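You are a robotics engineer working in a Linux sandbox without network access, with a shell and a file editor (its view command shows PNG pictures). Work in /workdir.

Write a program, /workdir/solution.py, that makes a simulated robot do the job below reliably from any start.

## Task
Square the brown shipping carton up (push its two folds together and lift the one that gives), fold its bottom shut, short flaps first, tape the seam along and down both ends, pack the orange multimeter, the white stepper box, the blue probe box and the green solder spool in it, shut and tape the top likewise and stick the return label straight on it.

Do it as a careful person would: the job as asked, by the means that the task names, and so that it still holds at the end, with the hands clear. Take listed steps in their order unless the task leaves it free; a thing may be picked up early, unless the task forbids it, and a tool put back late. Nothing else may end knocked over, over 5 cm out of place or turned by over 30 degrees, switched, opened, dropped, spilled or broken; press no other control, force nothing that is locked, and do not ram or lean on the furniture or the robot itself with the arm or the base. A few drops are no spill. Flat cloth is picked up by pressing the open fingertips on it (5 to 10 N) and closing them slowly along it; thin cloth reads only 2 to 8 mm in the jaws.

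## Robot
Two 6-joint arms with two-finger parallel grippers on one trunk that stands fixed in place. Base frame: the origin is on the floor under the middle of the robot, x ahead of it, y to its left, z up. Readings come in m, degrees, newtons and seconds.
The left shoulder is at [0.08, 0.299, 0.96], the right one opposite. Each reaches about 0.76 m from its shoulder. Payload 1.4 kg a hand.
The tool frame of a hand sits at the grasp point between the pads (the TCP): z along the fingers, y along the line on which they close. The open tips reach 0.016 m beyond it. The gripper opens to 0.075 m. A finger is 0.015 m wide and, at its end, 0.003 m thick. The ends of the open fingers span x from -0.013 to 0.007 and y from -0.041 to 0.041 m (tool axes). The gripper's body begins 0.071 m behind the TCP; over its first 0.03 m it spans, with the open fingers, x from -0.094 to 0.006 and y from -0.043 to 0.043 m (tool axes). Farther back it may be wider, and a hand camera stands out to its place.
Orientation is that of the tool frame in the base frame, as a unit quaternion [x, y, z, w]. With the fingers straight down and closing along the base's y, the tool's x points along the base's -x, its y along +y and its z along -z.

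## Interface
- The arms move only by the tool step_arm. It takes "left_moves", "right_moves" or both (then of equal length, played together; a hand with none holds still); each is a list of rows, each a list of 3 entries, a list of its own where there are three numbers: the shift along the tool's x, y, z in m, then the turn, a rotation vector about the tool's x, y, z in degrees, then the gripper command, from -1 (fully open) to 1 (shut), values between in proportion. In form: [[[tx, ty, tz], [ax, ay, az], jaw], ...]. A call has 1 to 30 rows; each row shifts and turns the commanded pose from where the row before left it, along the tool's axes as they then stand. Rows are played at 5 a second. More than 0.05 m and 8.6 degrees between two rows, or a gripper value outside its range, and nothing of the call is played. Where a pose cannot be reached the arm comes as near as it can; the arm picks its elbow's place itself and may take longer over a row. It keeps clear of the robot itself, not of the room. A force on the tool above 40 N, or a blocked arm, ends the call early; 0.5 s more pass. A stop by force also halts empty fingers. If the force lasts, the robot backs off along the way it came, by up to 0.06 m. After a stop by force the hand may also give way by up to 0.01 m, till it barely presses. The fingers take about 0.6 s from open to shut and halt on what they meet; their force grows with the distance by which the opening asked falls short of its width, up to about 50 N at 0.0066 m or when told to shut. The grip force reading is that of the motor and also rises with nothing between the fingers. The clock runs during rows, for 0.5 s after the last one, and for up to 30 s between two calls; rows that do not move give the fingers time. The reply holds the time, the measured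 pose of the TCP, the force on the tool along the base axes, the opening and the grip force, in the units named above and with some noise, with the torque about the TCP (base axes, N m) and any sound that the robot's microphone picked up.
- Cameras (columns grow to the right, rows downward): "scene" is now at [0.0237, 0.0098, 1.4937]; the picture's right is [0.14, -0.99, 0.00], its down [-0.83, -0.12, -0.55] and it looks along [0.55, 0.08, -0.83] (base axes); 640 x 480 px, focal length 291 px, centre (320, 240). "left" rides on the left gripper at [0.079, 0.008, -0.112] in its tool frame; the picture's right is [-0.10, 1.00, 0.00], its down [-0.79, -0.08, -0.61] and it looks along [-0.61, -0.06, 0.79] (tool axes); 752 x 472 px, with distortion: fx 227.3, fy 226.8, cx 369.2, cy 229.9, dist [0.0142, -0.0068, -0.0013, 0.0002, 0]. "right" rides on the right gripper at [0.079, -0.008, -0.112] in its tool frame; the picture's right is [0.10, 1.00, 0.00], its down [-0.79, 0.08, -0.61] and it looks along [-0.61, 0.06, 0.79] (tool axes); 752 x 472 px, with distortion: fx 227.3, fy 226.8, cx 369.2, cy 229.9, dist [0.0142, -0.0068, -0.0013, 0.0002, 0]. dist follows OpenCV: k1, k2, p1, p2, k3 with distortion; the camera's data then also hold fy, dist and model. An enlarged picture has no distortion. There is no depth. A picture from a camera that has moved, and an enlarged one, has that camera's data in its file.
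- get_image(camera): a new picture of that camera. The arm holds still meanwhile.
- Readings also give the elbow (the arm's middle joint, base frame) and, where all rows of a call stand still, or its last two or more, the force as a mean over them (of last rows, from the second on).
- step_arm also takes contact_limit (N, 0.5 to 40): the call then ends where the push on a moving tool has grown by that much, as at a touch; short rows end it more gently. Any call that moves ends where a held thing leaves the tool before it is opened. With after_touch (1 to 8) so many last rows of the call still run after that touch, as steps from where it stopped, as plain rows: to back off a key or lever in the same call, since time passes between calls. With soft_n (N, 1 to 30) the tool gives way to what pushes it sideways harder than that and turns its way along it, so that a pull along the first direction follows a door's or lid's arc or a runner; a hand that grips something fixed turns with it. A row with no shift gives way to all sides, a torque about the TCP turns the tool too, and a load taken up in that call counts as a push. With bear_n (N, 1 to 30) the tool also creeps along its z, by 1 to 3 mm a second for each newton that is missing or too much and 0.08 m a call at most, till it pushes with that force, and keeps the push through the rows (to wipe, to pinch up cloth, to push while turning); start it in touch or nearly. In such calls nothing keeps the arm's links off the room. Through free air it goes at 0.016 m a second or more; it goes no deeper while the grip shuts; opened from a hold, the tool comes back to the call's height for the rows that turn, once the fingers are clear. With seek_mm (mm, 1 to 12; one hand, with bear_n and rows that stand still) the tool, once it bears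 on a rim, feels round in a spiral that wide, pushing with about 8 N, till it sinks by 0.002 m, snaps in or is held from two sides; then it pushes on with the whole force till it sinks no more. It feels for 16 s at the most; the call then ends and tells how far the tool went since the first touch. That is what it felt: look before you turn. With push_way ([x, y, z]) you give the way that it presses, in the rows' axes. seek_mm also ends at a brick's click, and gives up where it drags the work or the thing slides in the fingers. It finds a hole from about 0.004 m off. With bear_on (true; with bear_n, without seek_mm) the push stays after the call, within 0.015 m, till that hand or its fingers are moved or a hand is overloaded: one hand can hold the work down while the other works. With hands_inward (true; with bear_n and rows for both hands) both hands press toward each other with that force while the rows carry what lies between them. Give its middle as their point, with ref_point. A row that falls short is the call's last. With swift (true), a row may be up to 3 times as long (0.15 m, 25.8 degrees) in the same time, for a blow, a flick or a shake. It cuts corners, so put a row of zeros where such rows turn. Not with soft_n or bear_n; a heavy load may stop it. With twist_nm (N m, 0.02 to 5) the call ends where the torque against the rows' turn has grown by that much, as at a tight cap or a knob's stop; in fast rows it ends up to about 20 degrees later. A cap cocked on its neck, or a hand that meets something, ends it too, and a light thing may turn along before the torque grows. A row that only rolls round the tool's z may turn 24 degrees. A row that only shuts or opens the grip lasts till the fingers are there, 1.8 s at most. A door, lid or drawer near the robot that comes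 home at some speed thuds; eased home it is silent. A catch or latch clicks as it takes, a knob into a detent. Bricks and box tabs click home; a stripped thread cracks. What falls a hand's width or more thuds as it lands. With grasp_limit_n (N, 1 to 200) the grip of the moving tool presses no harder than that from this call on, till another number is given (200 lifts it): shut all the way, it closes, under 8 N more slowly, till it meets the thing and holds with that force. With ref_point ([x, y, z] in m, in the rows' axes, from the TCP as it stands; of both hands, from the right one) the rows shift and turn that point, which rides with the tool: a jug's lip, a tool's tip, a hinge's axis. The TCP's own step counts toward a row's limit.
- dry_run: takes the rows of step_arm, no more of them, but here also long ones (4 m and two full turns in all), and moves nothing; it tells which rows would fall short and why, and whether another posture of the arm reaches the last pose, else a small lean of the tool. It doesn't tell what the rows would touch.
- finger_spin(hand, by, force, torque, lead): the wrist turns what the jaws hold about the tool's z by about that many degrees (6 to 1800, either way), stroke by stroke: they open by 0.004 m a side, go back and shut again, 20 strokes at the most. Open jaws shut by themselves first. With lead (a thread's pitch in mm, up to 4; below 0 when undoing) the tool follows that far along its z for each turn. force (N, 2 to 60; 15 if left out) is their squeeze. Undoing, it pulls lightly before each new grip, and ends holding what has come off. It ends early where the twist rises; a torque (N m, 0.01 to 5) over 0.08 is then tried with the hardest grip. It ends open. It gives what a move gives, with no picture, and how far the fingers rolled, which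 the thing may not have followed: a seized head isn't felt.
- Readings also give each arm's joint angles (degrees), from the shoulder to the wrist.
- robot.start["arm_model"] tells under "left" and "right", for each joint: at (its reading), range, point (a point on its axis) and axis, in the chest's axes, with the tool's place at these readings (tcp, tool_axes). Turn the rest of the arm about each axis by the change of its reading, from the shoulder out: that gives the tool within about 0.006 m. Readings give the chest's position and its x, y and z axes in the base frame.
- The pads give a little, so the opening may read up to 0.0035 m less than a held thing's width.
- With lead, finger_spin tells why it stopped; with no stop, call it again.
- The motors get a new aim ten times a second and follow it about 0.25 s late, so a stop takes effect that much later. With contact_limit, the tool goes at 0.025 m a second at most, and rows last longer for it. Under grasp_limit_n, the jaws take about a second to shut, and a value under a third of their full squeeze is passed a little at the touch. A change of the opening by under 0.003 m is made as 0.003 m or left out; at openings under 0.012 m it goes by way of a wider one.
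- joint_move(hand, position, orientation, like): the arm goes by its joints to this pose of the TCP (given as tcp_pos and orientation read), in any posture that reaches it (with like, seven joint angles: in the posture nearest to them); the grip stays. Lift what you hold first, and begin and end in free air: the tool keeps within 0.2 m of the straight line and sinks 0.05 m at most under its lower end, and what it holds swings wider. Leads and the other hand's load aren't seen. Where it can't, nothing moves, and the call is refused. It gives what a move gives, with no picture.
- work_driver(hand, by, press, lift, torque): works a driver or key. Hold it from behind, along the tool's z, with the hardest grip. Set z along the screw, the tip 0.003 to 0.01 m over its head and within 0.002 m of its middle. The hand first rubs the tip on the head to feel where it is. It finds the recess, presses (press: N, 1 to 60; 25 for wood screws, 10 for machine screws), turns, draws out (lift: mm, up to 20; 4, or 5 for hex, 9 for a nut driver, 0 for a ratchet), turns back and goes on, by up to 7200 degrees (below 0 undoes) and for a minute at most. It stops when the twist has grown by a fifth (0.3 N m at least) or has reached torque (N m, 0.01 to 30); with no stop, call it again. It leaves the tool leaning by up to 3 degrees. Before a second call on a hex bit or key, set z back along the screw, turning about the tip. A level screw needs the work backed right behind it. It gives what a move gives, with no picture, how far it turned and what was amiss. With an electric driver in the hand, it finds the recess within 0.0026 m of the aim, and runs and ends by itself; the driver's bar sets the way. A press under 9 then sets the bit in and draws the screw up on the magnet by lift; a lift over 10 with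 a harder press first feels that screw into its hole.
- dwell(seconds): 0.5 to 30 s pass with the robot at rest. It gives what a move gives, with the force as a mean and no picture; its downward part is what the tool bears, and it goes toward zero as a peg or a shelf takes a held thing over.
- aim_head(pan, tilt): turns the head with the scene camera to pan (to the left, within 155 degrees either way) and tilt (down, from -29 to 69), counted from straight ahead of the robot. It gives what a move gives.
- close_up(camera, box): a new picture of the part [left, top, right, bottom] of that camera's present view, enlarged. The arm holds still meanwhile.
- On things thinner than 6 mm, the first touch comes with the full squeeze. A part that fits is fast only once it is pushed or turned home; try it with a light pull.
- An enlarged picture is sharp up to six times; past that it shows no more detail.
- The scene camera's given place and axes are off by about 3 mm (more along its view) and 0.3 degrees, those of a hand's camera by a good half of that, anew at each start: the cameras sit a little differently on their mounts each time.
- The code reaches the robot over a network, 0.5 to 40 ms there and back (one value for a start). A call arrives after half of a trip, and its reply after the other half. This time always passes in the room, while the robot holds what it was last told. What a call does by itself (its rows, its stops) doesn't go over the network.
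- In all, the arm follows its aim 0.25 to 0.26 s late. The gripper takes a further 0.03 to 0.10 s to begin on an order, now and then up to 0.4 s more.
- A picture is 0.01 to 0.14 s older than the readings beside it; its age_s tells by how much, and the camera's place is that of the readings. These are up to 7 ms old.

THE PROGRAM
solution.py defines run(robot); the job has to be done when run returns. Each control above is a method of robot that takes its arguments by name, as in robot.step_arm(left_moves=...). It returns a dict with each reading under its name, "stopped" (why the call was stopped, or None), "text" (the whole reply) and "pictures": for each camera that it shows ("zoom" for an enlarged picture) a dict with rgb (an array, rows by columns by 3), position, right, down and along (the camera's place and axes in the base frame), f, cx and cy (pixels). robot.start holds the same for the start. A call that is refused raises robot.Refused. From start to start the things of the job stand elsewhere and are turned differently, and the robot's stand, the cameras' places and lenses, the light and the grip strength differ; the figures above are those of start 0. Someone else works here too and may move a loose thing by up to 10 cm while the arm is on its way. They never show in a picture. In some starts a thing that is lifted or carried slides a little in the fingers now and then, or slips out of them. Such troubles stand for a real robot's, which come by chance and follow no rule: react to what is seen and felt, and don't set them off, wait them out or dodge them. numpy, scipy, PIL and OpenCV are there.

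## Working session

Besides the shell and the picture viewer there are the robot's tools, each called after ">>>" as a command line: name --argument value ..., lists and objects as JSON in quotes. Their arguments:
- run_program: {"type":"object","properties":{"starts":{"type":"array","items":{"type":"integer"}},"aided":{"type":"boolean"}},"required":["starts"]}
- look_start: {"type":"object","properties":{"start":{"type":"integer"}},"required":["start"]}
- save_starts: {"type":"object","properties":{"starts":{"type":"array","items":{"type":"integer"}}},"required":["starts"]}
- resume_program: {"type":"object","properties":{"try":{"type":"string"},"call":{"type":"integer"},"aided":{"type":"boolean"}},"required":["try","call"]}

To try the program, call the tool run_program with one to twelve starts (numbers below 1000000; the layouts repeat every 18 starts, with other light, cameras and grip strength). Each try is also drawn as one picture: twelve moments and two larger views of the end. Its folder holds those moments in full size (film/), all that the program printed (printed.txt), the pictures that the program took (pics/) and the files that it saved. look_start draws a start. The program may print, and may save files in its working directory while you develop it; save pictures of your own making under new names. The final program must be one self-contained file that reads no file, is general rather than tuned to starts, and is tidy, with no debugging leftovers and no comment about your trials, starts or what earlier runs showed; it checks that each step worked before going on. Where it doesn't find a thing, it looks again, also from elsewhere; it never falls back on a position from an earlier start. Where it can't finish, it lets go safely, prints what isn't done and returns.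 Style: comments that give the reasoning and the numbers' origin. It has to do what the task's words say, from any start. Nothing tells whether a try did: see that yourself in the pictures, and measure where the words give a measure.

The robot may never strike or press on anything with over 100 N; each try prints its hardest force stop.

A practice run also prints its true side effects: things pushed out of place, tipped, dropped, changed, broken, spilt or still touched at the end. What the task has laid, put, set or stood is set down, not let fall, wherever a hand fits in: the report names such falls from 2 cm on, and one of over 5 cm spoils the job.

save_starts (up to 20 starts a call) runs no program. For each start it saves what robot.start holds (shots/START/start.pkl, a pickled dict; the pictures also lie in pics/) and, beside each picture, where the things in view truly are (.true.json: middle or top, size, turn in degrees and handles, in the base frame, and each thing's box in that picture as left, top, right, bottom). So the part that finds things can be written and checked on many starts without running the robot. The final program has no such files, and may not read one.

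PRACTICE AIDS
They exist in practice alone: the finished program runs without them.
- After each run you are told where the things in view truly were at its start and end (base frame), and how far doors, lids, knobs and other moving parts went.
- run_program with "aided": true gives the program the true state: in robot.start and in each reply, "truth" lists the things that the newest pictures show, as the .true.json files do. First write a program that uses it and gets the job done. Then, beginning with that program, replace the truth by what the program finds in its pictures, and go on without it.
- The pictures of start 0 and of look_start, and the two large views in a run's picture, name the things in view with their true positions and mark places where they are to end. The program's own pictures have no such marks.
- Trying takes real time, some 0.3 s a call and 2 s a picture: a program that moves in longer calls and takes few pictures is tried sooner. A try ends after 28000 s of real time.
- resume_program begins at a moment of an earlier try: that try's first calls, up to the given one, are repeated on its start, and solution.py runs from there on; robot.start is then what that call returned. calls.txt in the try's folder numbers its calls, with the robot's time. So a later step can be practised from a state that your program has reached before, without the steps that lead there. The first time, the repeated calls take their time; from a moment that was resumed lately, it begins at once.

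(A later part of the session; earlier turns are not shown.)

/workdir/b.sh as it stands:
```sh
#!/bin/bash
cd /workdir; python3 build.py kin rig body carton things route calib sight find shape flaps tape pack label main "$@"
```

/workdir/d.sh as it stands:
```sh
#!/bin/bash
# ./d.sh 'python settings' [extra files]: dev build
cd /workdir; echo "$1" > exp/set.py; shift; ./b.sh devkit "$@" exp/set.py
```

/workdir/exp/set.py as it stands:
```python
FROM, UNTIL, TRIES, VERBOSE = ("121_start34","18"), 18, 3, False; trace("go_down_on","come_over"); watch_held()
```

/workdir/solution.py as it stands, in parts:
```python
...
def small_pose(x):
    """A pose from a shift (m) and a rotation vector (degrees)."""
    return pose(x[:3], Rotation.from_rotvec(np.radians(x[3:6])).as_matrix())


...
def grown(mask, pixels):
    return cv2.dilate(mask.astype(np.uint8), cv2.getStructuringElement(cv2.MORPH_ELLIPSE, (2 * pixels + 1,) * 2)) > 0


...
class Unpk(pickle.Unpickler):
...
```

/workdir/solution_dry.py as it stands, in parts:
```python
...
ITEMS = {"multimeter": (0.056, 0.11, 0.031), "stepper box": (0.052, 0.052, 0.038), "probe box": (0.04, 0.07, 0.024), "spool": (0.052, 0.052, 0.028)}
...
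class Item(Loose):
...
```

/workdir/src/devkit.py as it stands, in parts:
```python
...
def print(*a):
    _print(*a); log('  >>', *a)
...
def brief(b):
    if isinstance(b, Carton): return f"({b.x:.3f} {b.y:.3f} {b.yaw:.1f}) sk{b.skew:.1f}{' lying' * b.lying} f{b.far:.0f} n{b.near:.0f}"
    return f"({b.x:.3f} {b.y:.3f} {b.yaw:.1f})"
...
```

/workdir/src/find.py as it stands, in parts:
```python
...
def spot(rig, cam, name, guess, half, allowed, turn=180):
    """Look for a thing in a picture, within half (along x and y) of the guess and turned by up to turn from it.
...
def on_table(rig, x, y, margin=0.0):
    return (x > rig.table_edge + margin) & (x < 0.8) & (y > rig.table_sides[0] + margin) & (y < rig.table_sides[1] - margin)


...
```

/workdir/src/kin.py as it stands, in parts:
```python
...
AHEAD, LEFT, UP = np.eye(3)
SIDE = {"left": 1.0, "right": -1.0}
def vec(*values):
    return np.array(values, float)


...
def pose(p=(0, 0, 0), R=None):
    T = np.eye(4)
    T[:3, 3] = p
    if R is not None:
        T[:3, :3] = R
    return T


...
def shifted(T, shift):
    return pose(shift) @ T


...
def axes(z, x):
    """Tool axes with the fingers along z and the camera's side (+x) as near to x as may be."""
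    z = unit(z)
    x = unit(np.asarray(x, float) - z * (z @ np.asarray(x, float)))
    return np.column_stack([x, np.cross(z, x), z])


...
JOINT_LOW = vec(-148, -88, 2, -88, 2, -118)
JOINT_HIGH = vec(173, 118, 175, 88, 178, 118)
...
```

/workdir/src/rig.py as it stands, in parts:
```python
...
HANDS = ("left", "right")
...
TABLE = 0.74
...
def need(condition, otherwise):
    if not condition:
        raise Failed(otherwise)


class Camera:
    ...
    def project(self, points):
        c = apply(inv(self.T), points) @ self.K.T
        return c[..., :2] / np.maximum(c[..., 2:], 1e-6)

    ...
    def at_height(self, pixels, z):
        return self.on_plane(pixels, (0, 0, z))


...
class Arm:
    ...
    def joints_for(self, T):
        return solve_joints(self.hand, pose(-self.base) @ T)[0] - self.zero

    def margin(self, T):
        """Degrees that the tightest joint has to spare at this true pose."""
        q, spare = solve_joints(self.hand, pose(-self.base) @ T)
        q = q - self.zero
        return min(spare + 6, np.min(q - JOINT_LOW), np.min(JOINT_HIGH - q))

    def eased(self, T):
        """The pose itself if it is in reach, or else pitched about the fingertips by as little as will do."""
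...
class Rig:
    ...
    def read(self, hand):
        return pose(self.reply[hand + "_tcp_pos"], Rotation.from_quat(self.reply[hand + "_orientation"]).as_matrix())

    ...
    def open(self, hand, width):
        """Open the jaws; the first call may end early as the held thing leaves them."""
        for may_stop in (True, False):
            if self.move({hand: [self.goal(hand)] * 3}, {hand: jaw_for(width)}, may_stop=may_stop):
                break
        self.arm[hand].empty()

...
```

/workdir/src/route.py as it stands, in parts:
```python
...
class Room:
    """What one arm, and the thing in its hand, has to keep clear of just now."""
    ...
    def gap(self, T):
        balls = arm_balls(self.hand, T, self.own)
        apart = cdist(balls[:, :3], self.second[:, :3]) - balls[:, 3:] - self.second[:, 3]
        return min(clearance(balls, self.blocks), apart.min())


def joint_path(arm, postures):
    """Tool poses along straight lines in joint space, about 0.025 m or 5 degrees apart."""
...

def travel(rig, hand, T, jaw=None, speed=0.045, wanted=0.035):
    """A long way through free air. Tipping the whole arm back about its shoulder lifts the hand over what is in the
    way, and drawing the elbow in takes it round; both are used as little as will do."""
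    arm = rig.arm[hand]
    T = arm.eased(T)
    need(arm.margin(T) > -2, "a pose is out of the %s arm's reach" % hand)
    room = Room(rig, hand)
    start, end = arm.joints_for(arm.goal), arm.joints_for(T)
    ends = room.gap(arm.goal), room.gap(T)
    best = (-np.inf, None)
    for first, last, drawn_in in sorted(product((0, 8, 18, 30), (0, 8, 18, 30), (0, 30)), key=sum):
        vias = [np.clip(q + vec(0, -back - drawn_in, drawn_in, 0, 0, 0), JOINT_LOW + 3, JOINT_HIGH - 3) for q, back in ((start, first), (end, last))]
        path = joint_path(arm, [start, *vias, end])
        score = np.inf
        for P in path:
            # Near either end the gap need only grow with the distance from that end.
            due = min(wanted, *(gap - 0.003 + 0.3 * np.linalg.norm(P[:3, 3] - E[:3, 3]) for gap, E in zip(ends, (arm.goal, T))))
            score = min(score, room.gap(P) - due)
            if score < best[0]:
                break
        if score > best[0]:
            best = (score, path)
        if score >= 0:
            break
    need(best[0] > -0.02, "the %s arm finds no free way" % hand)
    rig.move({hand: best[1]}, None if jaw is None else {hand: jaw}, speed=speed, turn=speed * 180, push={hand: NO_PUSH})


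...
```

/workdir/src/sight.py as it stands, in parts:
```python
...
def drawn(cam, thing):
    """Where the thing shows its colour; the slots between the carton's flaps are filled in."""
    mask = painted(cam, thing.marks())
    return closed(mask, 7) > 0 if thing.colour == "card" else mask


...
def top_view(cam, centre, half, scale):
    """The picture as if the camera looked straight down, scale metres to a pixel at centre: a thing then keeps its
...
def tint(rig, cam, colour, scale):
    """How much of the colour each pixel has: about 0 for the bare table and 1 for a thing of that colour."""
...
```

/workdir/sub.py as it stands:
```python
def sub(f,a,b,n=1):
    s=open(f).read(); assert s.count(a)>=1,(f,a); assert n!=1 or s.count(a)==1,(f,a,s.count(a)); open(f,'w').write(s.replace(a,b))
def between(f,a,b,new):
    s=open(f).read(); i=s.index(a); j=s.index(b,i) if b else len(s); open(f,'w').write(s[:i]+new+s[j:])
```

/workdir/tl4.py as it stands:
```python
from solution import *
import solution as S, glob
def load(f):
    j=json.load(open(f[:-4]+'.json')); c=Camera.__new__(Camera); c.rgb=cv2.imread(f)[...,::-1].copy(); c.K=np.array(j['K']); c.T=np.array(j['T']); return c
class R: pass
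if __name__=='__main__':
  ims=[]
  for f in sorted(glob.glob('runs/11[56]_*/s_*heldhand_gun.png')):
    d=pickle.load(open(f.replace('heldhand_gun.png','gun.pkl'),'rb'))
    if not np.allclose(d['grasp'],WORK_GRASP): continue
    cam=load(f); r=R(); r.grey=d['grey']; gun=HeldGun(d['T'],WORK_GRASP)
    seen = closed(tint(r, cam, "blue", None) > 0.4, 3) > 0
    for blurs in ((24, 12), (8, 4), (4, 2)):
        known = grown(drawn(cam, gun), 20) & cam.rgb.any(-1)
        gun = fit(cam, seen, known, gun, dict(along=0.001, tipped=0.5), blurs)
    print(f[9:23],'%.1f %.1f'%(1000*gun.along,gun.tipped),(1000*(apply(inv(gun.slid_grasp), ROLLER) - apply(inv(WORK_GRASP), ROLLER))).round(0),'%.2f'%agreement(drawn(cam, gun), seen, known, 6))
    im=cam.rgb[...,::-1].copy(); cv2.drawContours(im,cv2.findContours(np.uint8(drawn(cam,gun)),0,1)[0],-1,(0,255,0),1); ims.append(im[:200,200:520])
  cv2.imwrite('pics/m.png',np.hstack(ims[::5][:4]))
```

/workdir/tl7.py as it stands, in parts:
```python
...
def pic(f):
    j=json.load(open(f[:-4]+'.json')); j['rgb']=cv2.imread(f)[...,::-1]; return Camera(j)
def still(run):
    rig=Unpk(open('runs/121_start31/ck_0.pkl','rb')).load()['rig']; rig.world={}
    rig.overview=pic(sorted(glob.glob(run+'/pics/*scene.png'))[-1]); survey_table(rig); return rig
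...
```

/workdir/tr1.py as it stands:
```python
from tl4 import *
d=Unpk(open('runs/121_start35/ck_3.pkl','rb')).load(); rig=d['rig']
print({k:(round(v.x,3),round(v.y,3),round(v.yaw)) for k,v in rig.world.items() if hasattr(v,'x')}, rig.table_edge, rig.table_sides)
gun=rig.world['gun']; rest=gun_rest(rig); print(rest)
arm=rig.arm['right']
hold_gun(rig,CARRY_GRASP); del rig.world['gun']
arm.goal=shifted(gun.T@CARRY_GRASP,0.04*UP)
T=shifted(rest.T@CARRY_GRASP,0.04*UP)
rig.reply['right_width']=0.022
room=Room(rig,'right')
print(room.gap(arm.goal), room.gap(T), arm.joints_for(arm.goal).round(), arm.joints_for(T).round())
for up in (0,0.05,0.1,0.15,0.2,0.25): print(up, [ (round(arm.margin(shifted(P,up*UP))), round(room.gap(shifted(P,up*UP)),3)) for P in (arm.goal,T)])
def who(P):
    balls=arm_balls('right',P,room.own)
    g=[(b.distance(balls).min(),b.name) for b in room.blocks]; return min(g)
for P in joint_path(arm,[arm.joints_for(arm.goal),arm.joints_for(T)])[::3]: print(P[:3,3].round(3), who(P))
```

```bash
cd /workdir && cat > /tmp/e.py <<'EOF'
from sub import *
between('src/route.py', 'def travel(', '        score = np.inf', '''def travel(rig, hand, T, jaw=None, speed=0.045, wanted=0.035):
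    """A long way through free air. Tipping the whole arm back about its shoulder, or lifting the hand at both ends,
    takes it over what is in the way, and drawing the elbow in takes it round; all are used as little as will do."""
    def via(E, lift, back, drawn_in):
        q = arm.joints_for(shifted(E, lift / 300 * UP)) + vec(0, -back - drawn_in, drawn_in, 0, 0, 0)
        return np.clip(q, JOINT_LOW + 3, JOINT_HIGH - 3)

    arm = rig.arm[hand]
    T = arm.eased(T)
    need(arm.margin(T) > -2, "a pose is out of the %s arm's reach" % hand)
    room = Room(rig, hand)
    ends = room.gap(arm.goal), room.gap(T)
    best = (-np.inf, None)
    for first, last, drawn_in, lift in sorted(product((0, 8, 18, 30), (0, 8, 18, 30), (0, 30), (0, 21, 42)), key=sum):
        path = joint_path(arm, [arm.joints_for(arm.goal), via(arm.goal, lift, first, drawn_in), via(T, lift, last, drawn_in), arm.joints_for(T)])
''')
sub('src/route.py', 'q = arm.joints_for(shifted(E, lift / 300 * UP))', 'q = arm.joints_for(shifted(E, lift * UP))')
sub('src/route.py', '''    for first, last, drawn_in, lift in sorted(product((0, 8, 18, 30), (0, 8, 18, 30), (0, 30), (0, 21, 42)), key=sum):
''', '''    detours = product((0, 8, 18, 30), (0, 8, 18, 30), (0, 30), (0, 0.07, 0.14))
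    for first, last, drawn_in, lift in sorted(detours, key=lambda detour: vec(1, 1, 1, 300) @ detour):
''')
EOF
python3 /tmp/e.py; cat src/sight.py; sed -n '/^def solve_joints/,/^def joint_torques/p' src/kin.py
```

```text
from calib import *


def grown(mask, pixels):
    return cv2.dilate(mask.astype(np.uint8), cv2.getStructuringElement(cv2.MORPH_ELLIPSE, (2 * pixels + 1,) * 2)) > 0


def closed(image, pixels):
    return cv2.morphologyEx(image.astype(np.float32), cv2.MORPH_CLOSE, np.ones((2 * pixels + 1,) * 2, np.uint8))


def outline(cam, points):
    return cv2.convexHull(np.round(16 * np.clip(cam.project(points), -5000, 5000)).astype(np.int32))


def painted(cam, marks):
    mask = np.zeros(cam.rgb.shape[:2], np.uint8)
    for block, value in marks:
        cv2.fillConvexPoly(mask, outline(cam, block.corners), value, cv2.LINE_8, 4)
    return mask > 0


def drawn(cam, thing):
    """Where the thing shows its colour; the slots between the carton's flaps are filled in."""
    mask = painted(cam, thing.marks())
    return closed(mask, 7) > 0 if thing.colour == "card" else mask


def in_view(rig, cam, loads=True):
    """The pixels that no arm, and nothing in a hand, hides."""
    mask = np.ones(cam.rgb.shape[:2], np.uint8)
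    for hand in HANDS:
        T, width, load = rig.at(hand), rig.width(hand), rig.arm[hand].load
        balls = arm_balls(hand, T, hand_balls(hand, width))
        depth = apply(inv(cam.T), balls[:, :3])[:, 2]
        shown = (depth > 0.1) & (np.linalg.norm(cam.T[:3, 3] - T[:3, 3]) > 0.15)
        for centre, radius in zip(cam.project(balls[shown, :3]), (cam.K[0, 0] * (balls[:, 3] + 0.012) / depth)[shown]):
            cv2.circle(mask, tuple(np.round(centre).astype(int).tolist()), int(radius), 0, -1)
        fingers = [[(x + grow, side * (width / 2 + out), z + abs(grow)) for x, z, thick in FINGER for out in (-0.002, thick + 0.003) for grow in (-0.002, 0.002)] for side in (1, -1)]
        plate = list(product((-0.096, 0.008), (-0.046, 0.046), (-0.066, -0.09)))
        for part in fingers + [plate] + [load[:, :3]] * bool(loads and len(load)):
            if apply(inv(cam.T) @ T, part)[:, 2].min() > 0.01:
                cv2.fillConvexPoly(mask, outline(cam, apply(T, part)), 0, cv2.LINE_8, 4)
    return mask > 0


def look_at(rig, point, half):
    """An enlarged head-camera picture that reaches about half metres above and below the point."""
    cam = rig.overview
    height, width = cam.rgb.shape[:2]
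    reach = min(height / 2, cam.K[0, 0] * half / apply(inv(cam.T), point)[2]) * vec(width / height, 1)
    centre = np.clip(cam.project(point), reach, vec(width, height) - reach)
    return rig.look("scene", np.r_[centre - reach, centre + reach])


def carried_over(image, source, cam):
    """An image of one camera as another one in the same place sees it."""
    H = cam.K @ cam.T[:3, :3].T @ source.T[:3, :3] @ np.linalg.inv(source.K)
    return cv2.warpPerspective(image.astype(np.float32), H, cam.rgb.shape[1::-1])


def top_view(cam, centre, half, scale):
    """The picture as if the camera looked straight down, scale metres to a pixel at centre: a thing then keeps its
    size and shape wherever it lies. half is the reach along x and y."""
    view = copy(cam)
    view.T = pose(cam.T[:3, 3], np.column_stack([-LEFT, -AHEAD, -UP]))
    view.K = np.diag([(cam.T[2, 3] - centre[2]) / scale] * 2 + [1.0])
    size = np.round(2 * np.broadcast_to(half, 2)[::-1] / scale).astype(int)
    view.K[:2, 2] = size / 2 - view.project(centre)
    view.rgb = np.empty((size[1], size[0], 3))
    view.rgb = carried_over(cam.rgb, cam, view)
    return view


def tint(rig, cam, colour, scale):
    """How much of the colour each pixel has: about 0 for the bare table and 1 for a thing of that colour."""
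    red, green, blue = np.moveaxis(cv2.GaussianBlur(cam.rgb.astype(np.float32), (0, 0), 1.0) / rig.grey.astype(np.float32), -1, 0)
    total = red + green + blue + 0.15
    if colour == "white":
        return closed(np.minimum(np.minimum(red, green), blue), max(2, round(0.003 / scale))) - 1
    if colour == "foot":
        # The leaflet may stand in shade, but it always is about half again as light as the table just before it.
        rows = round(0.006 / scale)
        return np.clip(2.5 * np.log(np.roll(blue + 0.05, rows, 0) / np.roll(blue + 0.05, -rows, 0)), 0, 1)
    if colour == "card":
        # The card's dark cut edges have no colour of their own.
        card = red - blue > 0.125 * total
        return closed(card | (grown(card, 10) & (total < 0.72 * closed(total, 5))), 7)
    return np.clip({"orange": (red - blue) / 0.45, "blue": (blue - red) / 0.3, "green": (green - np.maximum(red, blue)) / 0.15}[colour] / total, 0, 1.2)


def search(view, tinted, known, guess, yaws, allowed):
    """The place and turn at which the thing's picture correlates best with the known pixels of a top view.
    allowed(x, y) tells where its frame may be."""
    anchor = np.round(view.project(guess.T[:3, 3])).astype(int)
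    pixels = np.dstack(np.meshgrid(*map(np.arange, tinted.shape[::-1])))
    shifts = view.at_height(pixels, guess.T[2, 3]) - view.at_height(anchor, guess.T[2, 3])
    possible = allowed(guess.x + shifts[..., 0], guess.y + shifts[..., 1])
    weight = known.astype(np.float32)
    best = (-np.inf, guess)
    for yaw in yaws:
        shape = drawn(view, replace(guess, yaw=yaw))
        # The thing itself and a rim round it, a fifth as wide as it is.
        around = grown(closed(shape, 25) > 0, int(np.clip(0.2 * np.sqrt(shape.sum()), 5, 12)))
        around[anchor[1], anchor[0]] = True
        left, top, width, height = cv2.boundingRect(around.astype(np.uint8))

        def summed(image, kernel):
            kernel = kernel[top:top + height, left:left + width].astype(np.float32)
            return cv2.filter2D(image, -1, kernel, anchor=(int(anchor[0] - left), int(anchor[1] - top)), borderType=cv2.BORDER_CONSTANT)

        count = summed(weight, around) + 1
        share, mean = summed(weight, shape) / count, summed(weight * tinted, around) / count
        # The small constants keep a faint pattern, or a few pixels of one, from scoring well.
        spread = np.maximum(summed(weight * tinted ** 2, around) / count - mean ** 2, 0) + 0.02
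        score = (summed(weight * tinted, shape) / count - share * mean) / np.sqrt(spread * (np.abs(share * (1 - share)) + 0.01))
        score = np.where(possible, score * np.abs(count / around.sum()) ** 0.3, -1)
        at = np.unravel_index(score.argmax(), score.shape)
        if score[at] > best[0]:
            best = (score[at], replace(guess, x=guess.x + shifts[at][0], y=guess.y + shifts[at][1], yaw=float(yaw)))
    return best[1]


def fit(cam, seen, known, guess, steps, blurs):
    """Change the guess's fields (by about their steps at a time) until its picture covers the seen pixels."""
    size = (seen.shape[1] // 2, seen.shape[0] // 2)

    def soft(mask, blur):
        return cv2.GaussianBlur(cv2.resize((mask * known).astype(np.float32), size, interpolation=cv2.INTER_AREA), (0, 0), blur / 2).ravel()

    def model(x):
        return replace(guess, **{name: getattr(guess, name) + step * value for (name, step), value in zip(steps.items(), x)})

    x = np.zeros(len(steps))
    for blur in blurs:
        target = soft(seen, blur)
        for _ in range(6):
            present = soft(drawn(cam, model(x)), blur)
            slope = np.array([soft(drawn(cam, model(x + e)), blur) - present for e in np.eye(len(x))])
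            normal = slope @ slope.T
            change = np.linalg.solve(normal + (0.002 * normal.max() + 1e-6) * np.eye(len(x)), slope @ (target - present))
            x += np.clip(change, -blur, blur)
            if np.abs(change).max() < 0.03 * blur:
                break
    return model(x)


def rims(shape, band):
    """The pixels about band inside an outline, and those as far outside."""
    depth = cv2.distanceTransform(np.uint8(shape), cv2.DIST_L2, 3) - cv2.distanceTransform(np.uint8(~shape), cv2.DIST_L2, 3)
    return [np.abs(depth - side * band) < band / 2 for side in (1, -1)]


def agreement(shape, seen, known, band):
    """The share of the inner rim that is seen, less that of the outer rim; 0 if most of the outline is hidden."""
    inside, outside = rims(shape, band)
    if min((inside & known).sum() / (inside.sum() + 1), (outside & known).sum() / (outside.sum() + 1)) < 0.25:
        return 0.0
    return float(seen[inside & known].mean() - seen[outside & known].mean())


def refine(cam, tinted, known, guess, steps, reach, band=3):
    """Fit a thing that lies within reach pixels of the guess. Gives it with the agreement of its outline."""
    shape = drawn(cam, guess)
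    known = known & grown(shape, reach)
    inside, outside = [tinted[part & known] for part in (shape, ~shape)]
    if min(len(inside), len(outside)) < 100 or np.median(inside) - np.median(outside) < 0.2:
        return guess, 0.0
    seen = tinted > (np.median(inside) + np.median(outside)) / 2
    thing = fit(cam, seen, known, guess, steps, (0.6 * reach, 0.3 * reach, 2))
    return thing, agreement(drawn(cam, thing), seen, known, band)
def solve_joints(hand, T):
    """Joint angles (elbow up) for a tool pose, and their least distance from a limit in degrees."""
    s = SIDE[hand]
    R = T[:3, :3]
    wrist = apply(T, (-HAND_OFFSET, 0, -HAND)) - vec(YAW_AXIS_X, s * YAW_AXIS_Y, SHOULDER_Z)
    yaw = np.degrees(np.arctan2(wrist[1], wrist[0]))
    back = rot(UP, -yaw)
    z = back @ R[:, 2]
    pitch = np.degrees(np.arctan2(-z[2], z[0]))
    pitch += 360 * (pitch < -120)
    swing = np.degrees(np.arcsin(np.clip(z[1], -1, 1)))
    x = (rot((0, 1, 0), pitch) @ rot(UP, swing)).T @ back @ R[:, 0]
    roll = np.degrees(np.arctan2(x[1], -x[2]))
    ahead = np.hypot(*wrist[:2]) - SHOULDER_AHEAD - WRIST_LINK * np.cos(np.radians(pitch))
    above = wrist[2] + WRIST_LINK * np.sin(np.radians(pitch))
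    fore, reach = np.hypot(FOREARM, FOREARM_RISE), np.hypot(ahead, above)
    cos_elbow = (reach ** 2 - UPPER_ARM ** 2 - fore ** 2) / (2 * UPPER_ARM * fore)
    bend = np.arccos(np.clip(cos_elbow, -1, 1))
    q2 = np.degrees(np.arctan2(ahead, above) - np.arctan2(fore * np.sin(bend), UPPER_ARM + fore * np.cos(bend)))
    q3 = np.degrees(bend + np.arctan2(FOREARM_RISE, FOREARM))
    q = vec(-s * yaw, q2, q3, pitch - q2 - q3 + 90, 90 + s * swing, -s * roll)
    stretch = np.degrees(bend) - 15 if cos_elbow < 1 else -15 - 1000 * (reach - UPPER_ARM - fore)
    return q, min(np.min(q - JOINT_LOW), np.min(JOINT_HIGH - q), stretch)


def joint_torques(hand, q, point, force):
```

```bash
cd /workdir && ./d.sh 'pass'; python3 - <<'EOF' 2>&1 | tail -3
import re
s=open('tr1.py').read()
s=s[:s.index('room=Room')]+'''
rig.move=lambda paths,*a,**k: print('path',len(paths['right']), max(P[2,3] for P in paths['right']).round(3))
import time; t=time.time(); travel(rig,'right',T); print(time.time()-t)
'''
exec(s)
EOF
ls runs/121_start32/pics | tr '\n' ' '; ls runs/122_start32; cat runs/121_start32/log.txt | tail -5 | cut -c1-200; cat tl7.py | head -20
```

```text
Gun(x=np.float64(0.30000000000000004), y=np.float64(-0.19999999999999973), yaw=-100)
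path 25 0.892
4.330033540725708
000_left.json 000_left.png 000_right.json 000_right.png 000_scene.json 000_scene.png 004_scene.json 004_scene.png 005_zoom.json 005_zoom.png 006_zoom.json 006_zoom.png 007_zoom.json 007_zoom.png 010_left.json 010_left.png 013_left.json 013_left.png 017_left.json 017_left.png 020_left.json 020_left.png 024_left.json 024_left.png 027_left.json 027_left.png 031_left.json 031_left.png 034_left.json 034_left.png 037_left.json 037_left.png 041_left.json 041_left.png 045_right.json 045_right.png 049_right.json 049_right.png 052_right.json 052_right.png 056_right.json 056_right.png 059_right.json 059_right.png 063_right.json 063_right.png 066_right.json 066_right.png 069_right.json 069_right.png 073_right.json 073_right.png 076_right.json 076_right.png 078_scene.json 078_scene.png 079_zoom.json 079_zoom.png 080_zoom.json 080_zoom.png 081_zoom.json 081_zoom.png 085_zoom.json 085_zoom.png 086_zoom.json 086_zoom.png 087_zoom.json 087_zoom.png 088_zoom.json 088_zoom.png 089_zoom.json 089_zoom.png 091_zoom.json 091_zoom.png 092_zoom.json 092_zoom.png 094_zoom.json 094_zoom.png 095_zoom.json 095_zoom.png 096_zoom.json 096_zoom.png 097_zoom.json 097_zoom.png 098_zoom.json 098_zoom.png 099_zoom.json 099_zoom.png 101_zoom.json 101_zoom.png 102_zoom.json 102_zoom.png 103_zoom.json 103_zoom.png 104_zoom.json 104_zoom.png 105_zoom.json 105_zoom.png 106_zoom.json 106_zoom.png 107_zoom.json 107_zoom.png 108_zoom.json 108_zoom.png calls.txt
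ck_x.pkl
film
film.png
log.txt
pics
printed.txt
s_0094_spool.json
s_0094_spool.png
s_0095_spool.json
s_0095_spool.png
s_0096_spool.json
s_0096_spool.png
solution.py
FAILED: a pose is out of the left arm's reach
from tl4 import *
def pic(f):
    j=json.load(open(f[:-4]+'.json')); j['rgb']=cv2.imread(f)[...,::-1]; return Camera(j)
def still(run):
    rig=Unpk(open('runs/121_start31/ck_0.pkl','rb')).load()['rig']; rig.world={}
    rig.overview=pic(sorted(glob.glob(run+'/pics/*scene.png'))[-1]); survey_table(rig); return rig
if __name__=='__main__':
    rig=still('runs/121_start32'); print(rig.grey,rig.table_edge,rig.table_sides)
    for f,y in (('106',0.36),('108',0.02)):
      cam=pic(f'runs/121_start32/pics/{f}_zoom.png')
      for name in ITEMS:
        t,a=spot(rig,cam,name,Item(0.5,y,0,name,ITEMS[name]),0.27,lambda x,y:on_table(rig,x,y,-0.02)); print(name,brief(t),round(a,2))
    t=Item(0.422,0.196,48,'stepper box',ITEMS['stepper box'])
    view=top_view(cam,(t.x,t.y,TABLE+0.038),0.07,0.0008); ti=tint(rig,view,'white',0.0008)
    print(np.median(ti[drawn(view,t)]),np.median(ti[~drawn(view,t)]))
    cv2.imwrite('pics/m.png',cv2.resize(np.hstack([np.uint8(view.rgb[...,::-1]),cv2.cvtColor(np.uint8(np.clip(128+200*ti,0,255)),8)]),None,fx=1.5,fy=1.5))
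```

```bash
cd /workdir && cat > tr2.py <<'EOF'
from tl7 import *
rig=still('runs/121_start32'); print(rig.grey,rig.table_edge,rig.table_sides)
cam=pic('runs/121_start32/pics/107_zoom.png')
t,a=spot(rig,cam,'spool',Item(0.5,-0.34,0,'spool',ITEMS['spool']),0.27,lambda x,y:on_table(rig,x,y,-0.02)); print(brief(t),a)
t2=Item(0.523,-0.553,0,'spool',ITEMS['spool'])
t2,a=spot(rig,cam,'spool',t2,0.02,lambda x,y:on_table(rig,x,y,-0.02)); print(brief(t2),a)
view=top_view(cam,(t2.x,t2.y,TABLE+0.028),0.06,0.0008); ti=tint(rig,view,'green',0.0008)
im=np.uint8(view.rgb[...,::-1]).copy(); g=cv2.cvtColor(np.uint8(np.clip(200*ti,0,255)),8)
cv2.drawContours(g,cv2.findContours(np.uint8(drawn(view,t2)),1,1)[0],-1,(0,0,255),1)
big=cv2.resize(np.hstack([im,g]),None,fx=2.5,fy=2.5); c=cv2.resize(cam.rgb[...,::-1],(500,375))
cv2.imwrite('pics/m.png',np.hstack([c,big]))
EOF
python3 tr2.py
```

```text
[108.036 126.218 137.799] 0.35200000000000004 [np.float64(-0.5960000000000001), np.float64(0.378)]
(0.525 -0.561 0.0) 0.752906976744186
(0.525 -0.561 0.0) 0.9090172913180514
```

View /workdir/pics/m.png

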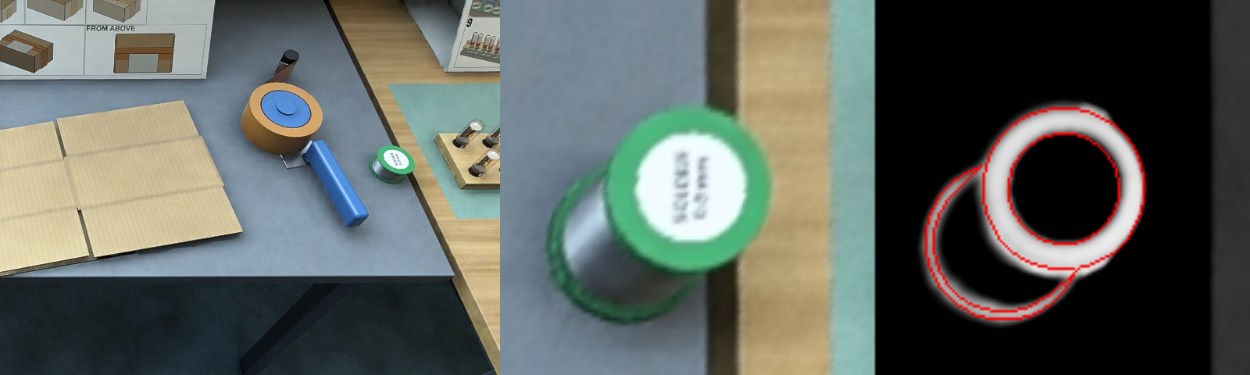

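```bash
cd /workdir && cat > tr2.py <<'EOF'
from tl7 import *
rig=Unpk(open('runs/122_start32/ck_x.pkl','rb')).load()['rig']
print({k:brief(v) for k,v in rig.world.items() if hasattr(v,'x')}, rig.table_edge, rig.table_sides)
cam=pic('runs/121_start32/pics/107_zoom.png'); T0=cam.T@rig.head_mount
rig.world.pop('spool',None)
import solution as S
rf=S.refine
def refine2(cam,tinted,known,guess,*a):
    shape = drawn(cam, guess); k = known & grown(shape, 14)
    print('   ',brief(guess),np.median(tinted[shape&k]).round(2),np.median(tinted[~shape&k]).round(2), known.mean().round(2),end=' ')
    return rf(cam,tinted,known,guess,*a)
S.refine=refine2
rng=np.random.default_rng(0)
for i in range(8):
    cam.T=T0@small_pose(np.r_[rng.normal(0,0.002,3),rng.normal(0,0.2,3)]*bool(i))
    t,a=spot(rig,cam,'spool',Item(0.5,-0.34,0,'spool',ITEMS['spool']),0.27,lambda x,y:on_table(rig,x,y,-0.02)); print(brief(t),round(a,2))
EOF
python3 tr2.py; grep -n "10[4-9]\|^11" runs/121_start32/pics/calls.txt runs/121_start32/calls.txt 2>/dev/null | tail -8 | cut -c1-150
```

```text
{'leaflet': '(0.701 -0.107 0.6)', 'carton': '(0.494 -0.111 11.1) sk-88.0 lying f0 n0', 'gun': '(0.476 -0.452 10.6)', 'feeder': '(0.646 0.184 2.0)', 'multimeter': '(0.531 0.317 -77.1)', 'stepper box': '(0.413 0.191 -41.6)', 'probe box': '(0.519 0.178 -75.9)'} 0.3399999999999999 [np.float64(-0.5899999999999999), np.float64(0.3779999999999999)]
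runs/121_start32/calls.txt:11:11 7.5 s joint_moveTraceback (most recent call last):
  File "/workdir/tr2.py", line 16, in <module>
    t,a=spot(rig,cam,'spool',Item(0.5,-0.34,0,'spool',ITEMS['spool']),0.27,lambda x,y:on_table(rig,x,y,-0.02)); print(brief(t),round(a,2))
        ~~~~^^^^^^^^^^^^^^^^^^^^^^^^^^^^^^^^^^^^^^^^^^^^^^^^^^^^^^^^^^^^^^^^^^^^^^^^^^^^^^^^^^^^^^^^^^^^^^^^^^
  File "/workdir/solution.py", line 1078, in spot
    return refine(*prepared(thing, reach, 0.0008), thing, steps, 14, 6 if thing.colour == "card" else 3)
  File "/workdir/tr2.py", line 10, in refine2
    print('   ',brief(guess),np.median(tinted[shape&k]).round(2),np.median(tinted[~shape&k]).round(2), known.mean().round(2),end=' ')
    ~~~~~^^^^^^^^^^^^^^^^^^^^^^^^^^^^^^^^^^^^^^^^^^^^^^^^^^^^^^^^^^^^^^^^^^^^^^^^^^^^^^^^^^^^^^^^^^^^^^^^^^^^^^^^^^^^^^^^^^^^^^^^^^^^
TypeError: print() got an unexpected keyword argument 'end'
```

```bash
cd /workdir && sed -i "s/,end=' '//; s/^    print('   '/    _p('   '/; s/^rf=S.refine/rf=S.refine; import builtins; _p=builtins.print/" tr2.py; python3 tr2.py; tail -7 runs/121_start32/calls.txt
```

```text
{'leaflet': '(0.701 -0.107 0.6)', 'carton': '(0.494 -0.111 11.1) sk-88.0 lying f0 n0', 'gun': '(0.476 -0.452 10.6)', 'feeder': '(0.646 0.184 2.0)', 'multimeter': '(0.531 0.317 -77.1)', 'stepper box': '(0.413 0.191 -41.6)', 'probe box': '(0.519 0.178 -75.9)'} 0.3399999999999999 [np.float64(-0.5899999999999999), np.float64(0.3779999999999999)]
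    (0.519 -0.564 0.0) 0.37 0.0 1.0
(0.517 -0.557 0.0) 0.77
    (0.510 -0.564 0.0) 0.0 0.0 1.0
(0.510 -0.564 0.0) 0.0
    (0.517 -0.558 0.0) 0.48 0.0 1.0
(0.516 -0.552 0.0) 0.83
    (0.519 -0.564 0.0) 0.04 0.0 1.0
(0.519 -0.564 0.0) 0.0
    (0.515 -0.564 0.0) 0.18 0.0 1.0
(0.515 -0.564 0.0) 0.0
    (0.519 -0.564 0.0) 0.28 0.0 1.0
(0.519 -0.557 0.0) 0.75
    (0.521 -0.558 0.0) 0.11 0.0 1.0
(0.521 -0.558 0.0) 0.0
    (0.510 -0.571 0.0) 0.14 0.0 1.0
(0.510 -0.571 0.0) 0.0
90 98.2 s close_up
91 98.7 s close_up
92 99.5 s close_up
93 100.4 s close_up
94 101.3 s close_up
95 101.4 s close_up
96 101.5 s close_up
```

```bash
cd /workdir && cat > /tmp/e.py <<'EOF'
from sub import *
sub('src/sight.py', '''    view = copy(cam)
    view.T =''', '''    view = copy(cam)
    view.level = centre[2]
    view.T =''')
sub('src/sight.py', '''    anchor = np.round(view.project(guess.T[:3, 3])).astype(int)''', '''    anchor = np.round(view.project((guess.x, guess.y, view.level))).astype(int)''')
sub('src/sight.py', '''view.at_height(pixels, guess.T[2, 3]) - view.at_height(anchor, guess.T[2, 3])''', '''view.at_height(pixels, view.level) - view.at_height(anchor, view.level)''')
EOF
python3 /tmp/e.py; ./d.sh pass; python3 tr2.py | tail -8; python3 - <<'EOF'
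from tl4 import *
rig=Unpk(open('runs/122_start32/ck_x.pkl','rb')).load()['rig']
for hand in HANDS:
  for y in (0.36,0.12):
    for along in ((0.9,0,-1),(0.5,0,-1),(0.2,0,-1),(0,0,-1)):
      print(hand,y,along,[round(rig.arm[hand].margin(pose((x,SIDE[hand]*y,z),axes(along,side)))) for side in (UP,-AHEAD,AHEAD) for x,z in ((0.36,1.05),(0.45,1.0))])
EOF
sed -n 1,60p src/calib.py
```

```text
    (0.514 -0.556 0.0) 0.97 0.0 1.0
(0.513 -0.557 0.0) 0.93
    (0.518 -0.556 0.0) 0.99 0.0 1.0
(0.519 -0.557 0.0) 0.91
    (0.520 -0.550 0.0) 0.98 0.0 1.0
(0.520 -0.550 0.0) 0.93
    (0.510 -0.562 0.0) 0.97 0.0 1.0
(0.510 -0.563 0.0) 0.93
left 0.36 (0.9, 0, -1) [-40, -46, 43, 59, -40, -46]
left 0.36 (0.5, 0, -1) [-40, -46, 26, 38, -40, -46]
left 0.36 (0.2, 0, -1) [-42, -46, 9, 17, -42, -46]
from route import *

# Left-hand poses (mirrored for the right) for the self-calibration: place of the TCP, point it aims at, roll.
# They spread each joint over the range that the job uses, and stay over 0.15 m above the table.
SURVEY = [((0.36, 0.38, 0.98), (0.55, 0.15, 0.74), -30), ((0.42, 0.28, 0.91), (0.48, 0.20, 0.74), 20),
          ((0.46, 0.22, 0.93), (0.50, -0.15, 0.80), -70), ((0.30, 0.22, 0.92), (0.62, 0.10, 0.76), 0),
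          ((0.44, 0.08, 0.90), (0.48, 0.05, 0.74), -15), ((0.36, 0.05, 1.03), (0.60, 0.15, 0.76), 60),
          ((0.36, -0.06, 0.93), (0.52, -0.12, 0.74), 10), ((0.45, 0.0, 0.98), (0.62, -0.20, 0.80), -60),
          ((0.28, 0.12, 0.92), (0.48, 0.0, 0.74), 85), ((0.44, 0.16, 1.04), (0.72, 0.05, 0.88), 15)]
# The gripper's own outline in its camera's picture.
OWN_GRIPPER = np.array([[150, 472], [160, 290], [275, 170], [335, 170], [335, 300], [405, 300], [405, 170], [465, 170], [585, 290], [595, 472]])


def features(cam, on_hand):
    grey = cv2.cvtColor(cam.rgb, cv2.COLOR_RGB2GRAY)
    mask = np.ones(grey.shape, np.uint8)
    if on_hand:
        cv2.fillPoly(mask, [OWN_GRIPPER], 0)
    else:
        grey = cv2.GaussianBlur(grey, (0, 0), 0.8)
    keys, descriptors = cv2.SIFT_create(1500, 3, 0.015, 10, 1.6, True).detectAndCompute(grey, mask)
    if len(keys) < 20:
        return None
    return cam.own_rays([k.pt for k in keys]), np.sqrt(descriptors / descriptors.sum(1, keepdims=True))


def match_features(found, first_hand):
    """Pairs of rays (picture, picture, ray, ray) that show the same point."""
    pairs = []
    for j in range(first_hand, len(found)):
        for i in range(j):
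            if found[i] is None or found[j] is None:
                continue
            (rays_i, looks_i), (rays_j, looks_j) = found[i], found[j]
            distance = 2 - 2 * looks_i @ looks_j.T
            two = np.partition(distance, 1, axis=1)
            clear = np.flatnonzero(two[:, 0] < 0.6 * two[:, 1])
            if len(clear) < 12:
                continue
            a, b = rays_i[clear], rays_j[distance[clear].argmin(1)]
            good = cv2.findEssentialMat(a[:, :2] / a[:, 2:], b[:, :2] / b[:, 2:], np.eye(3), cv2.RANSAC, 0.999, 0.004)[1]
            if good is not None and good.sum() >= 12:
                good = good[:, 0] > 0
                pairs.append((np.full(good.sum(), i), np.full(good.sum(), j), a[good], b[good]))
    if not pairs:
        raise Failed("the cameras show too little to calibrate the arms")
    return [np.concatenate(column) for column in zip(*pairs)]


def survey(rig):
    """Hand-camera pictures from many postures, each with its joint readings."""
    shots = []
    for hand in HANDS:
        mirror = vec(1, SIDE[hand], 1)
        for place, target, roll in SURVEY:
            place, target = mirror * place, mirror * target
            rig.swing(hand, pose(place, axes(target - place, (-1, 0, -1)) @ rot(UP, roll * SIDE[hand])))
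            rig.reply = rig.robot.dwell(seconds=0.5)
            cam = Camera(rig.robot.get_image(camera=hand)["pictures"][hand])
            q = (rig.joints(hand) + solve_joints(hand, rig.read(hand))[0]) / 2/workdir/solution.py:21: RuntimeWarning: invalid value encountered in divide
  return np.asarray(v, float) / np.linalg.norm(v)
Traceback (most recent call last):
  File "<stdin>", line 6, in <module>
ValueError: cannot convert float NaN to integer
```

```bash
cd /workdir && sed -n 61,110p src/calib.py; cat src/pack.py
```

```text
            shots.append(dict(hand=hand, cam=cam, q=q, heading=np.tanh(2 * rig.lag(hand) / DEAD_BAND), seat=inv(rig.read(hand)) @ cam.T))
        rig.swing(hand, parked(hand))
    return shots


def calibrate(rig, tiles, shots):
    """Fit each arm's joint zeros, base shift and camera mount so that matched rays of all cameras meet."""
    i, j, a, b = match_features([features(c, False) for c in tiles] + [features(s["cam"], True) for s in shots], len(tiles))
    # Spread of each unknown: the wrist joints err by degrees, the mounts as the robot's description says.
    one_arm = [1, 1, 1, 3, 3, 3] + [0.015] * 3 + [0.0017] * 3 + [0.18] * 3
    spread = np.array(one_arm * 2 + [0.003] * 3 + [0.3] * 3)
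    head_poses = [c.T for c in tiles]

    def cameras(x):
        x = x * spread
        for k, hand in enumerate(HANDS):
            arm, own = rig.arm[hand], x[15 * k:15 * k + 15]
            arm.zero, arm.base, arm.mount = own[:6], own[6:9], small_pose(own[9:])
        rig.head_mount = small_pose(x[30:])
        return np.array([T @ rig.head_mount for T in head_poses]
                        + [rig.arm[s["hand"]].true_pose(s["q"], s["heading"]) @ s["seat"] @ rig.arm[s["hand"]].mount for s in shots])

    def misses(x):
        T = cameras(x)
        ray_a, ray_b = np.einsum("nij,nj->ni", T[i, :3, :3], a), np.einsum("nij,nj->ni", T[j, :3, :3], b)
        between = T[j, :3, 3] - T[i, :3, 3]
        plane_a, plane_b = np.cross(between, ray_a), np.cross(between, ray_b)
        return 227 * (plane_a * ray_b).sum(1) / np.sqrt((plane_a ** 2).sum(1) + (plane_b ** 2).sum(1))

    x = np.zeros(len(spread))
    for reach in (20, 8, 3, 1.5, 1, 0.7, 0.7):
        miss = misses(x)
        slope = np.array([(misses(x + 1e-3 * e) - miss) / 1e-3 for e in np.eye(len(x))]).T
        step = np.zeros(len(x))
        for _ in range(5):
            weight = 1 / (1 + ((miss + slope @ step) / reach) ** 2)
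            step = -np.linalg.solve((slope.T * weight) @ slope + np.eye(len(x)), slope.T @ (weight * miss) + x)
        x += step
    error = np.median(np.abs(misses(x)))
    for cam, T in zip(tiles + [s["cam"] for s in shots], cameras(x)):
        cam.T = T
    for hand in HANDS:
        rig.arm[hand].goal = rig.at(hand)
    return error, len(i)
from tape import *

# Each item's place on the carton's floor (x, y), the sideways lean that keeps the hand off the flaps there, and the
# height from which it is let go so that the jaws have room to open.
SPOTS = {"multimeter": (0.034, 0.038, 20, 0.011), "stepper box": (-0.02, 0.04, -2, 0.01), "probe box": (0.036, -0.062, 18, 0.013), "spool": (-0.018, -0.042, 0, 0.012)}
# The hand fits into the carton only if it holds the item leaning away from its camera by about this much.
PACKING_LEANS = (-14, -12, -17)
GRASP_DEPTH = 0.014
# The probe box is taken this far from its middle so that it can reach the carton's end.
OFF_MIDDLE = {"probe box": 0.018}


def item_grasp(item, how):
    turn, lean, side, off_middle = how
    frame = item.T @ pose(R=rot(UP, turn))
    return leaning(frame, apply(frame, (0, -off_middle, item.size[2] - GRASP_DEPTH)), lean, side)


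def packing_grasps(item):
    turns = range(0, 360, item.turns or 20)
    return list(product(turns, PACKING_LEANS, (0,), (OFF_MIDDLE.get(item.name, 0),)))


def opening_for(item):
    return min(MAX_OPENING, item.size[0] + 0.02)


def lifting(T):
    return [shifted(backed(T, back), 0.008 * UP) for back in (0, 0.02, 0.04, 0.065)]


def take_item(rig, hand, name):
    """Pick the item up, with a grasp fit for packing if there is one, and tell the grasp."""
    def best_of(item, grasps):
        ways = [(0.1 * abs(how[1] - grasps[0][1]) + 0.5 * abs(how[2]) + 100 * abs(how[3]), hand, [item_grasp(item, how), *lifting(item_grasp(item, how))], how)
                for how in grasps]
        return best_way(rig, ways, opening_for(item), skip=(name, "table"))

    def choose(item):
        spare = 0.25 * item.size[1] * bool(item.turns)
        others = product(range(0, 360, item.turns or 20), (0, 10, 20, 30, 40, -20, -30), (0, -8, 8, -15, 15), {0, spare, -spare})
        how = best_of(item, packing_grasps(item)) or best_of(item, list(others))
        need(how, "the %s cannot be reached" % name)
        return how

    item, how = go_down_on(rig, hand, name, choose, item_grasp, opening_for(rig.world[name]))
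    T = item_grasp(item, how)
    need(abs(rig.shut(hand) - item.size[0]) < 0.005, "the %s hand has missed the %s" % (hand, name))
    rig.arm[hand].hold(name, item.blocks(), T)
    rig.carried = item, how
    del rig.world[name]
    rig.move({hand: lifting(T)}, speed=0.015)
    return item, how


def still_held(rig, hand, item):
    need(abs(rig.width(hand) - item.size[0]) < 0.005, "the %s has slipped out" % item.name)


def lay_ready(rig, hand, item, how):
    """Set the item down where it can be taken again with a grasp that is fit for packing."""
    ways, others = [], on_top(rig.world)
    for x, y, yaw in product(np.arange(0.3, 0.51, 0.025), np.arange(0.17, 0.46, 0.035), range(0, 360, 30)):
        moved = replace(item, x=x, y=SIDE[hand] * y, yaw=yaw)
        poses = [shifted(item_grasp(moved, grasp), up * UP) for grasp in (how, how[:1] + packing_grasps(item)[0][1:]) for up in (0, 0.06)]
        if on_table(rig, moved.x, moved.y, 0.04) and min(rig.arm[hand].margin(T) for T in poses) > 3 and apart(moved, others) > 0.02:
            ways.append((20 * np.hypot(moved.x - item.x, moved.y - item.y), hand, poses, moved))
    moved = best_way(rig, ways, opening_for(item), skip=("table",))
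    need(moved, "there is no place to take the %s anew" % item.name)
    T = item_grasp(moved, how)
    travel(rig, hand, shifted(T, 0.05 * UP), speed=0.03)
    still_held(rig, hand, item)
    rig.reach({hand: shifted(T, 0.002 * UP)}, speed=0.015)
    rig.open(hand, item.size[0] + 0.012)
    rig.world[item.name] = moved
    rig.move({hand: backed(T, 0.06)})


def way_in(box, item, lean):
    """From high over the carton to the item's place. The hand is longer than the carton is wide and its plate is
    as wide, so it comes in lengthwise, leaning towards the robot at first to stay within the arm's reach."""
    x, y, side, drop = SPOTS[item.name]
    end = np.sign(y)
    y -= end * OFF_MIDDLE.get(item.name, 0)
    z, over = 2 * CARD + item.size[2] - GRASP_DEPTH + drop, end * min(abs(y), 0.045)
    stations = ((0.02, over, 0.235, 32), (0.02, over, 0.18, 24), (0.015, over, 0.135, max(side, 14)), (0.7 * x, y, 0.085, side + 3), (x, y, z + 0.025, side), (x, y, z, side))
    return [leaning(box.T @ pose(R=rot(UP, 90 - 90 * end)), apply(box.T, (x, y, z - WALL)), lean, -end * side) for x, y, z, side in stations]


def set_down(rig, hand, item, above, place, aside):
    """Lower the item and let it go. If it lands on a neighbour, it is tried a little further aside."""
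    for shift in (0.0, 0.005, 0.01):
        rig.reach({hand: shifted(above, shift * aside)}, speed=0.01, turn=4)
        rig.move({hand: [shifted(place, shift * aside)] * 3}, speed=0.006)
        if rig.miss(hand)[2] < 0.009:
            break
    still_held(rig, hand, item)
    for extra in (0.01, 0.02):
        rig.open(hand, min(MAX_OPENING, item.size[0] + extra))
        rig.move({hand: shifted(above, shift * aside)}, speed=0.008)
        # A tilted item may stick between the open jaws.
        if rig.shut(hand) < 0.005:
            return
        rig.move({hand: shifted(place, shift * aside + 0.008 * UP)}, speed=0.006)
    raise Failed("the %s sticks in the hand" % item.name)


def turn_open_carton(rig, place):
    box = see_carton(rig)
    if abs(box.yaw - place["yaw"]) > 6 or np.hypot(box.x - place["x"], box.y - place["y"]) > 0.015:
        pinch(rig, "left", lambda box: leaning(box.T, box.on_flap("near", 0, 0.048), 20), (0, 0, 0.06))
        slide(rig, "left", place)
        let_go(rig, "left", 0.06 * UP)
        park(rig, "left")
        see_carton(rig)


def shows_inside(rig, name):
    """Whether a good part of the item's colour shows in the open carton, as a hand's camera sees it from above."""
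    item, box = Item(0, 0, 0, name, ITEMS[name]), see_carton(rig)
    hand = "left" if box.yaw < 0 else "right"
    travel(rig, hand, leaning(box.T @ pose(R=rot(UP, 90 - 90 * SIDE[hand])), apply(box.T, (0.02, 0, 0.13)), 0, -SIDE[hand] * 28), OPEN)
    cam = rig.look(hand)
    park(rig, hand)
    view = top_view(cam, (box.x, box.y, TABLE + 0.035), 0.14, 0.001)
    tinted = tint(rig, view, item.colour, 0.001)[painted(view, [(patch(box.T, 0.035 - WALL, 2 * HALF_W, 2 * HALF_L), 1)])]
    # The least of them, the spool's rim, has some 1000 square millimetres.
    return np.sum(tinted > max(0, np.median(tinted)) + 0.35) > 400


def pack(rig, name):
    try:
        hand = "left" if find(rig, name).y > 0 else "right"
    except Failed:
        need(shows_inside(rig, name), "the %s is nowhere to be seen" % name)
        print("the %s has fallen into the carton" % name)
        return
    # The carton's length has to lie across the arm for the wrist to turn either way in it.
    turn_open_carton(rig, work_place(rig, -0.005, 0.015, -37.0 * SIDE[hand]))
    item, how = take_item(rig, hand, name)
    if how not in packing_grasps(item):
        lay_ready(rig, hand, item, how)
        item, how = take_item(rig, hand, name)
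        need(how in packing_grasps(item), "the %s cannot be held as the carton needs it" % name)
    box = hover(rig, lambda box: {hand: (way_in(box, item, how[1])[0], 0.0)})
    path = way_in(box, item, how[1])
    still_held(rig, hand, item)
    rig.reach({hand: path[1]}, speed=0.015)
    rig.move({hand: path[2:4]}, speed=0.012, turn=4)
    set_down(rig, hand, item, *path[4:], box.way(x=np.sign(SPOTS[name][0])))
    rig.move({hand: path[-3::-1]}, speed=0.015, turn=5)
    park(rig, hand)
```

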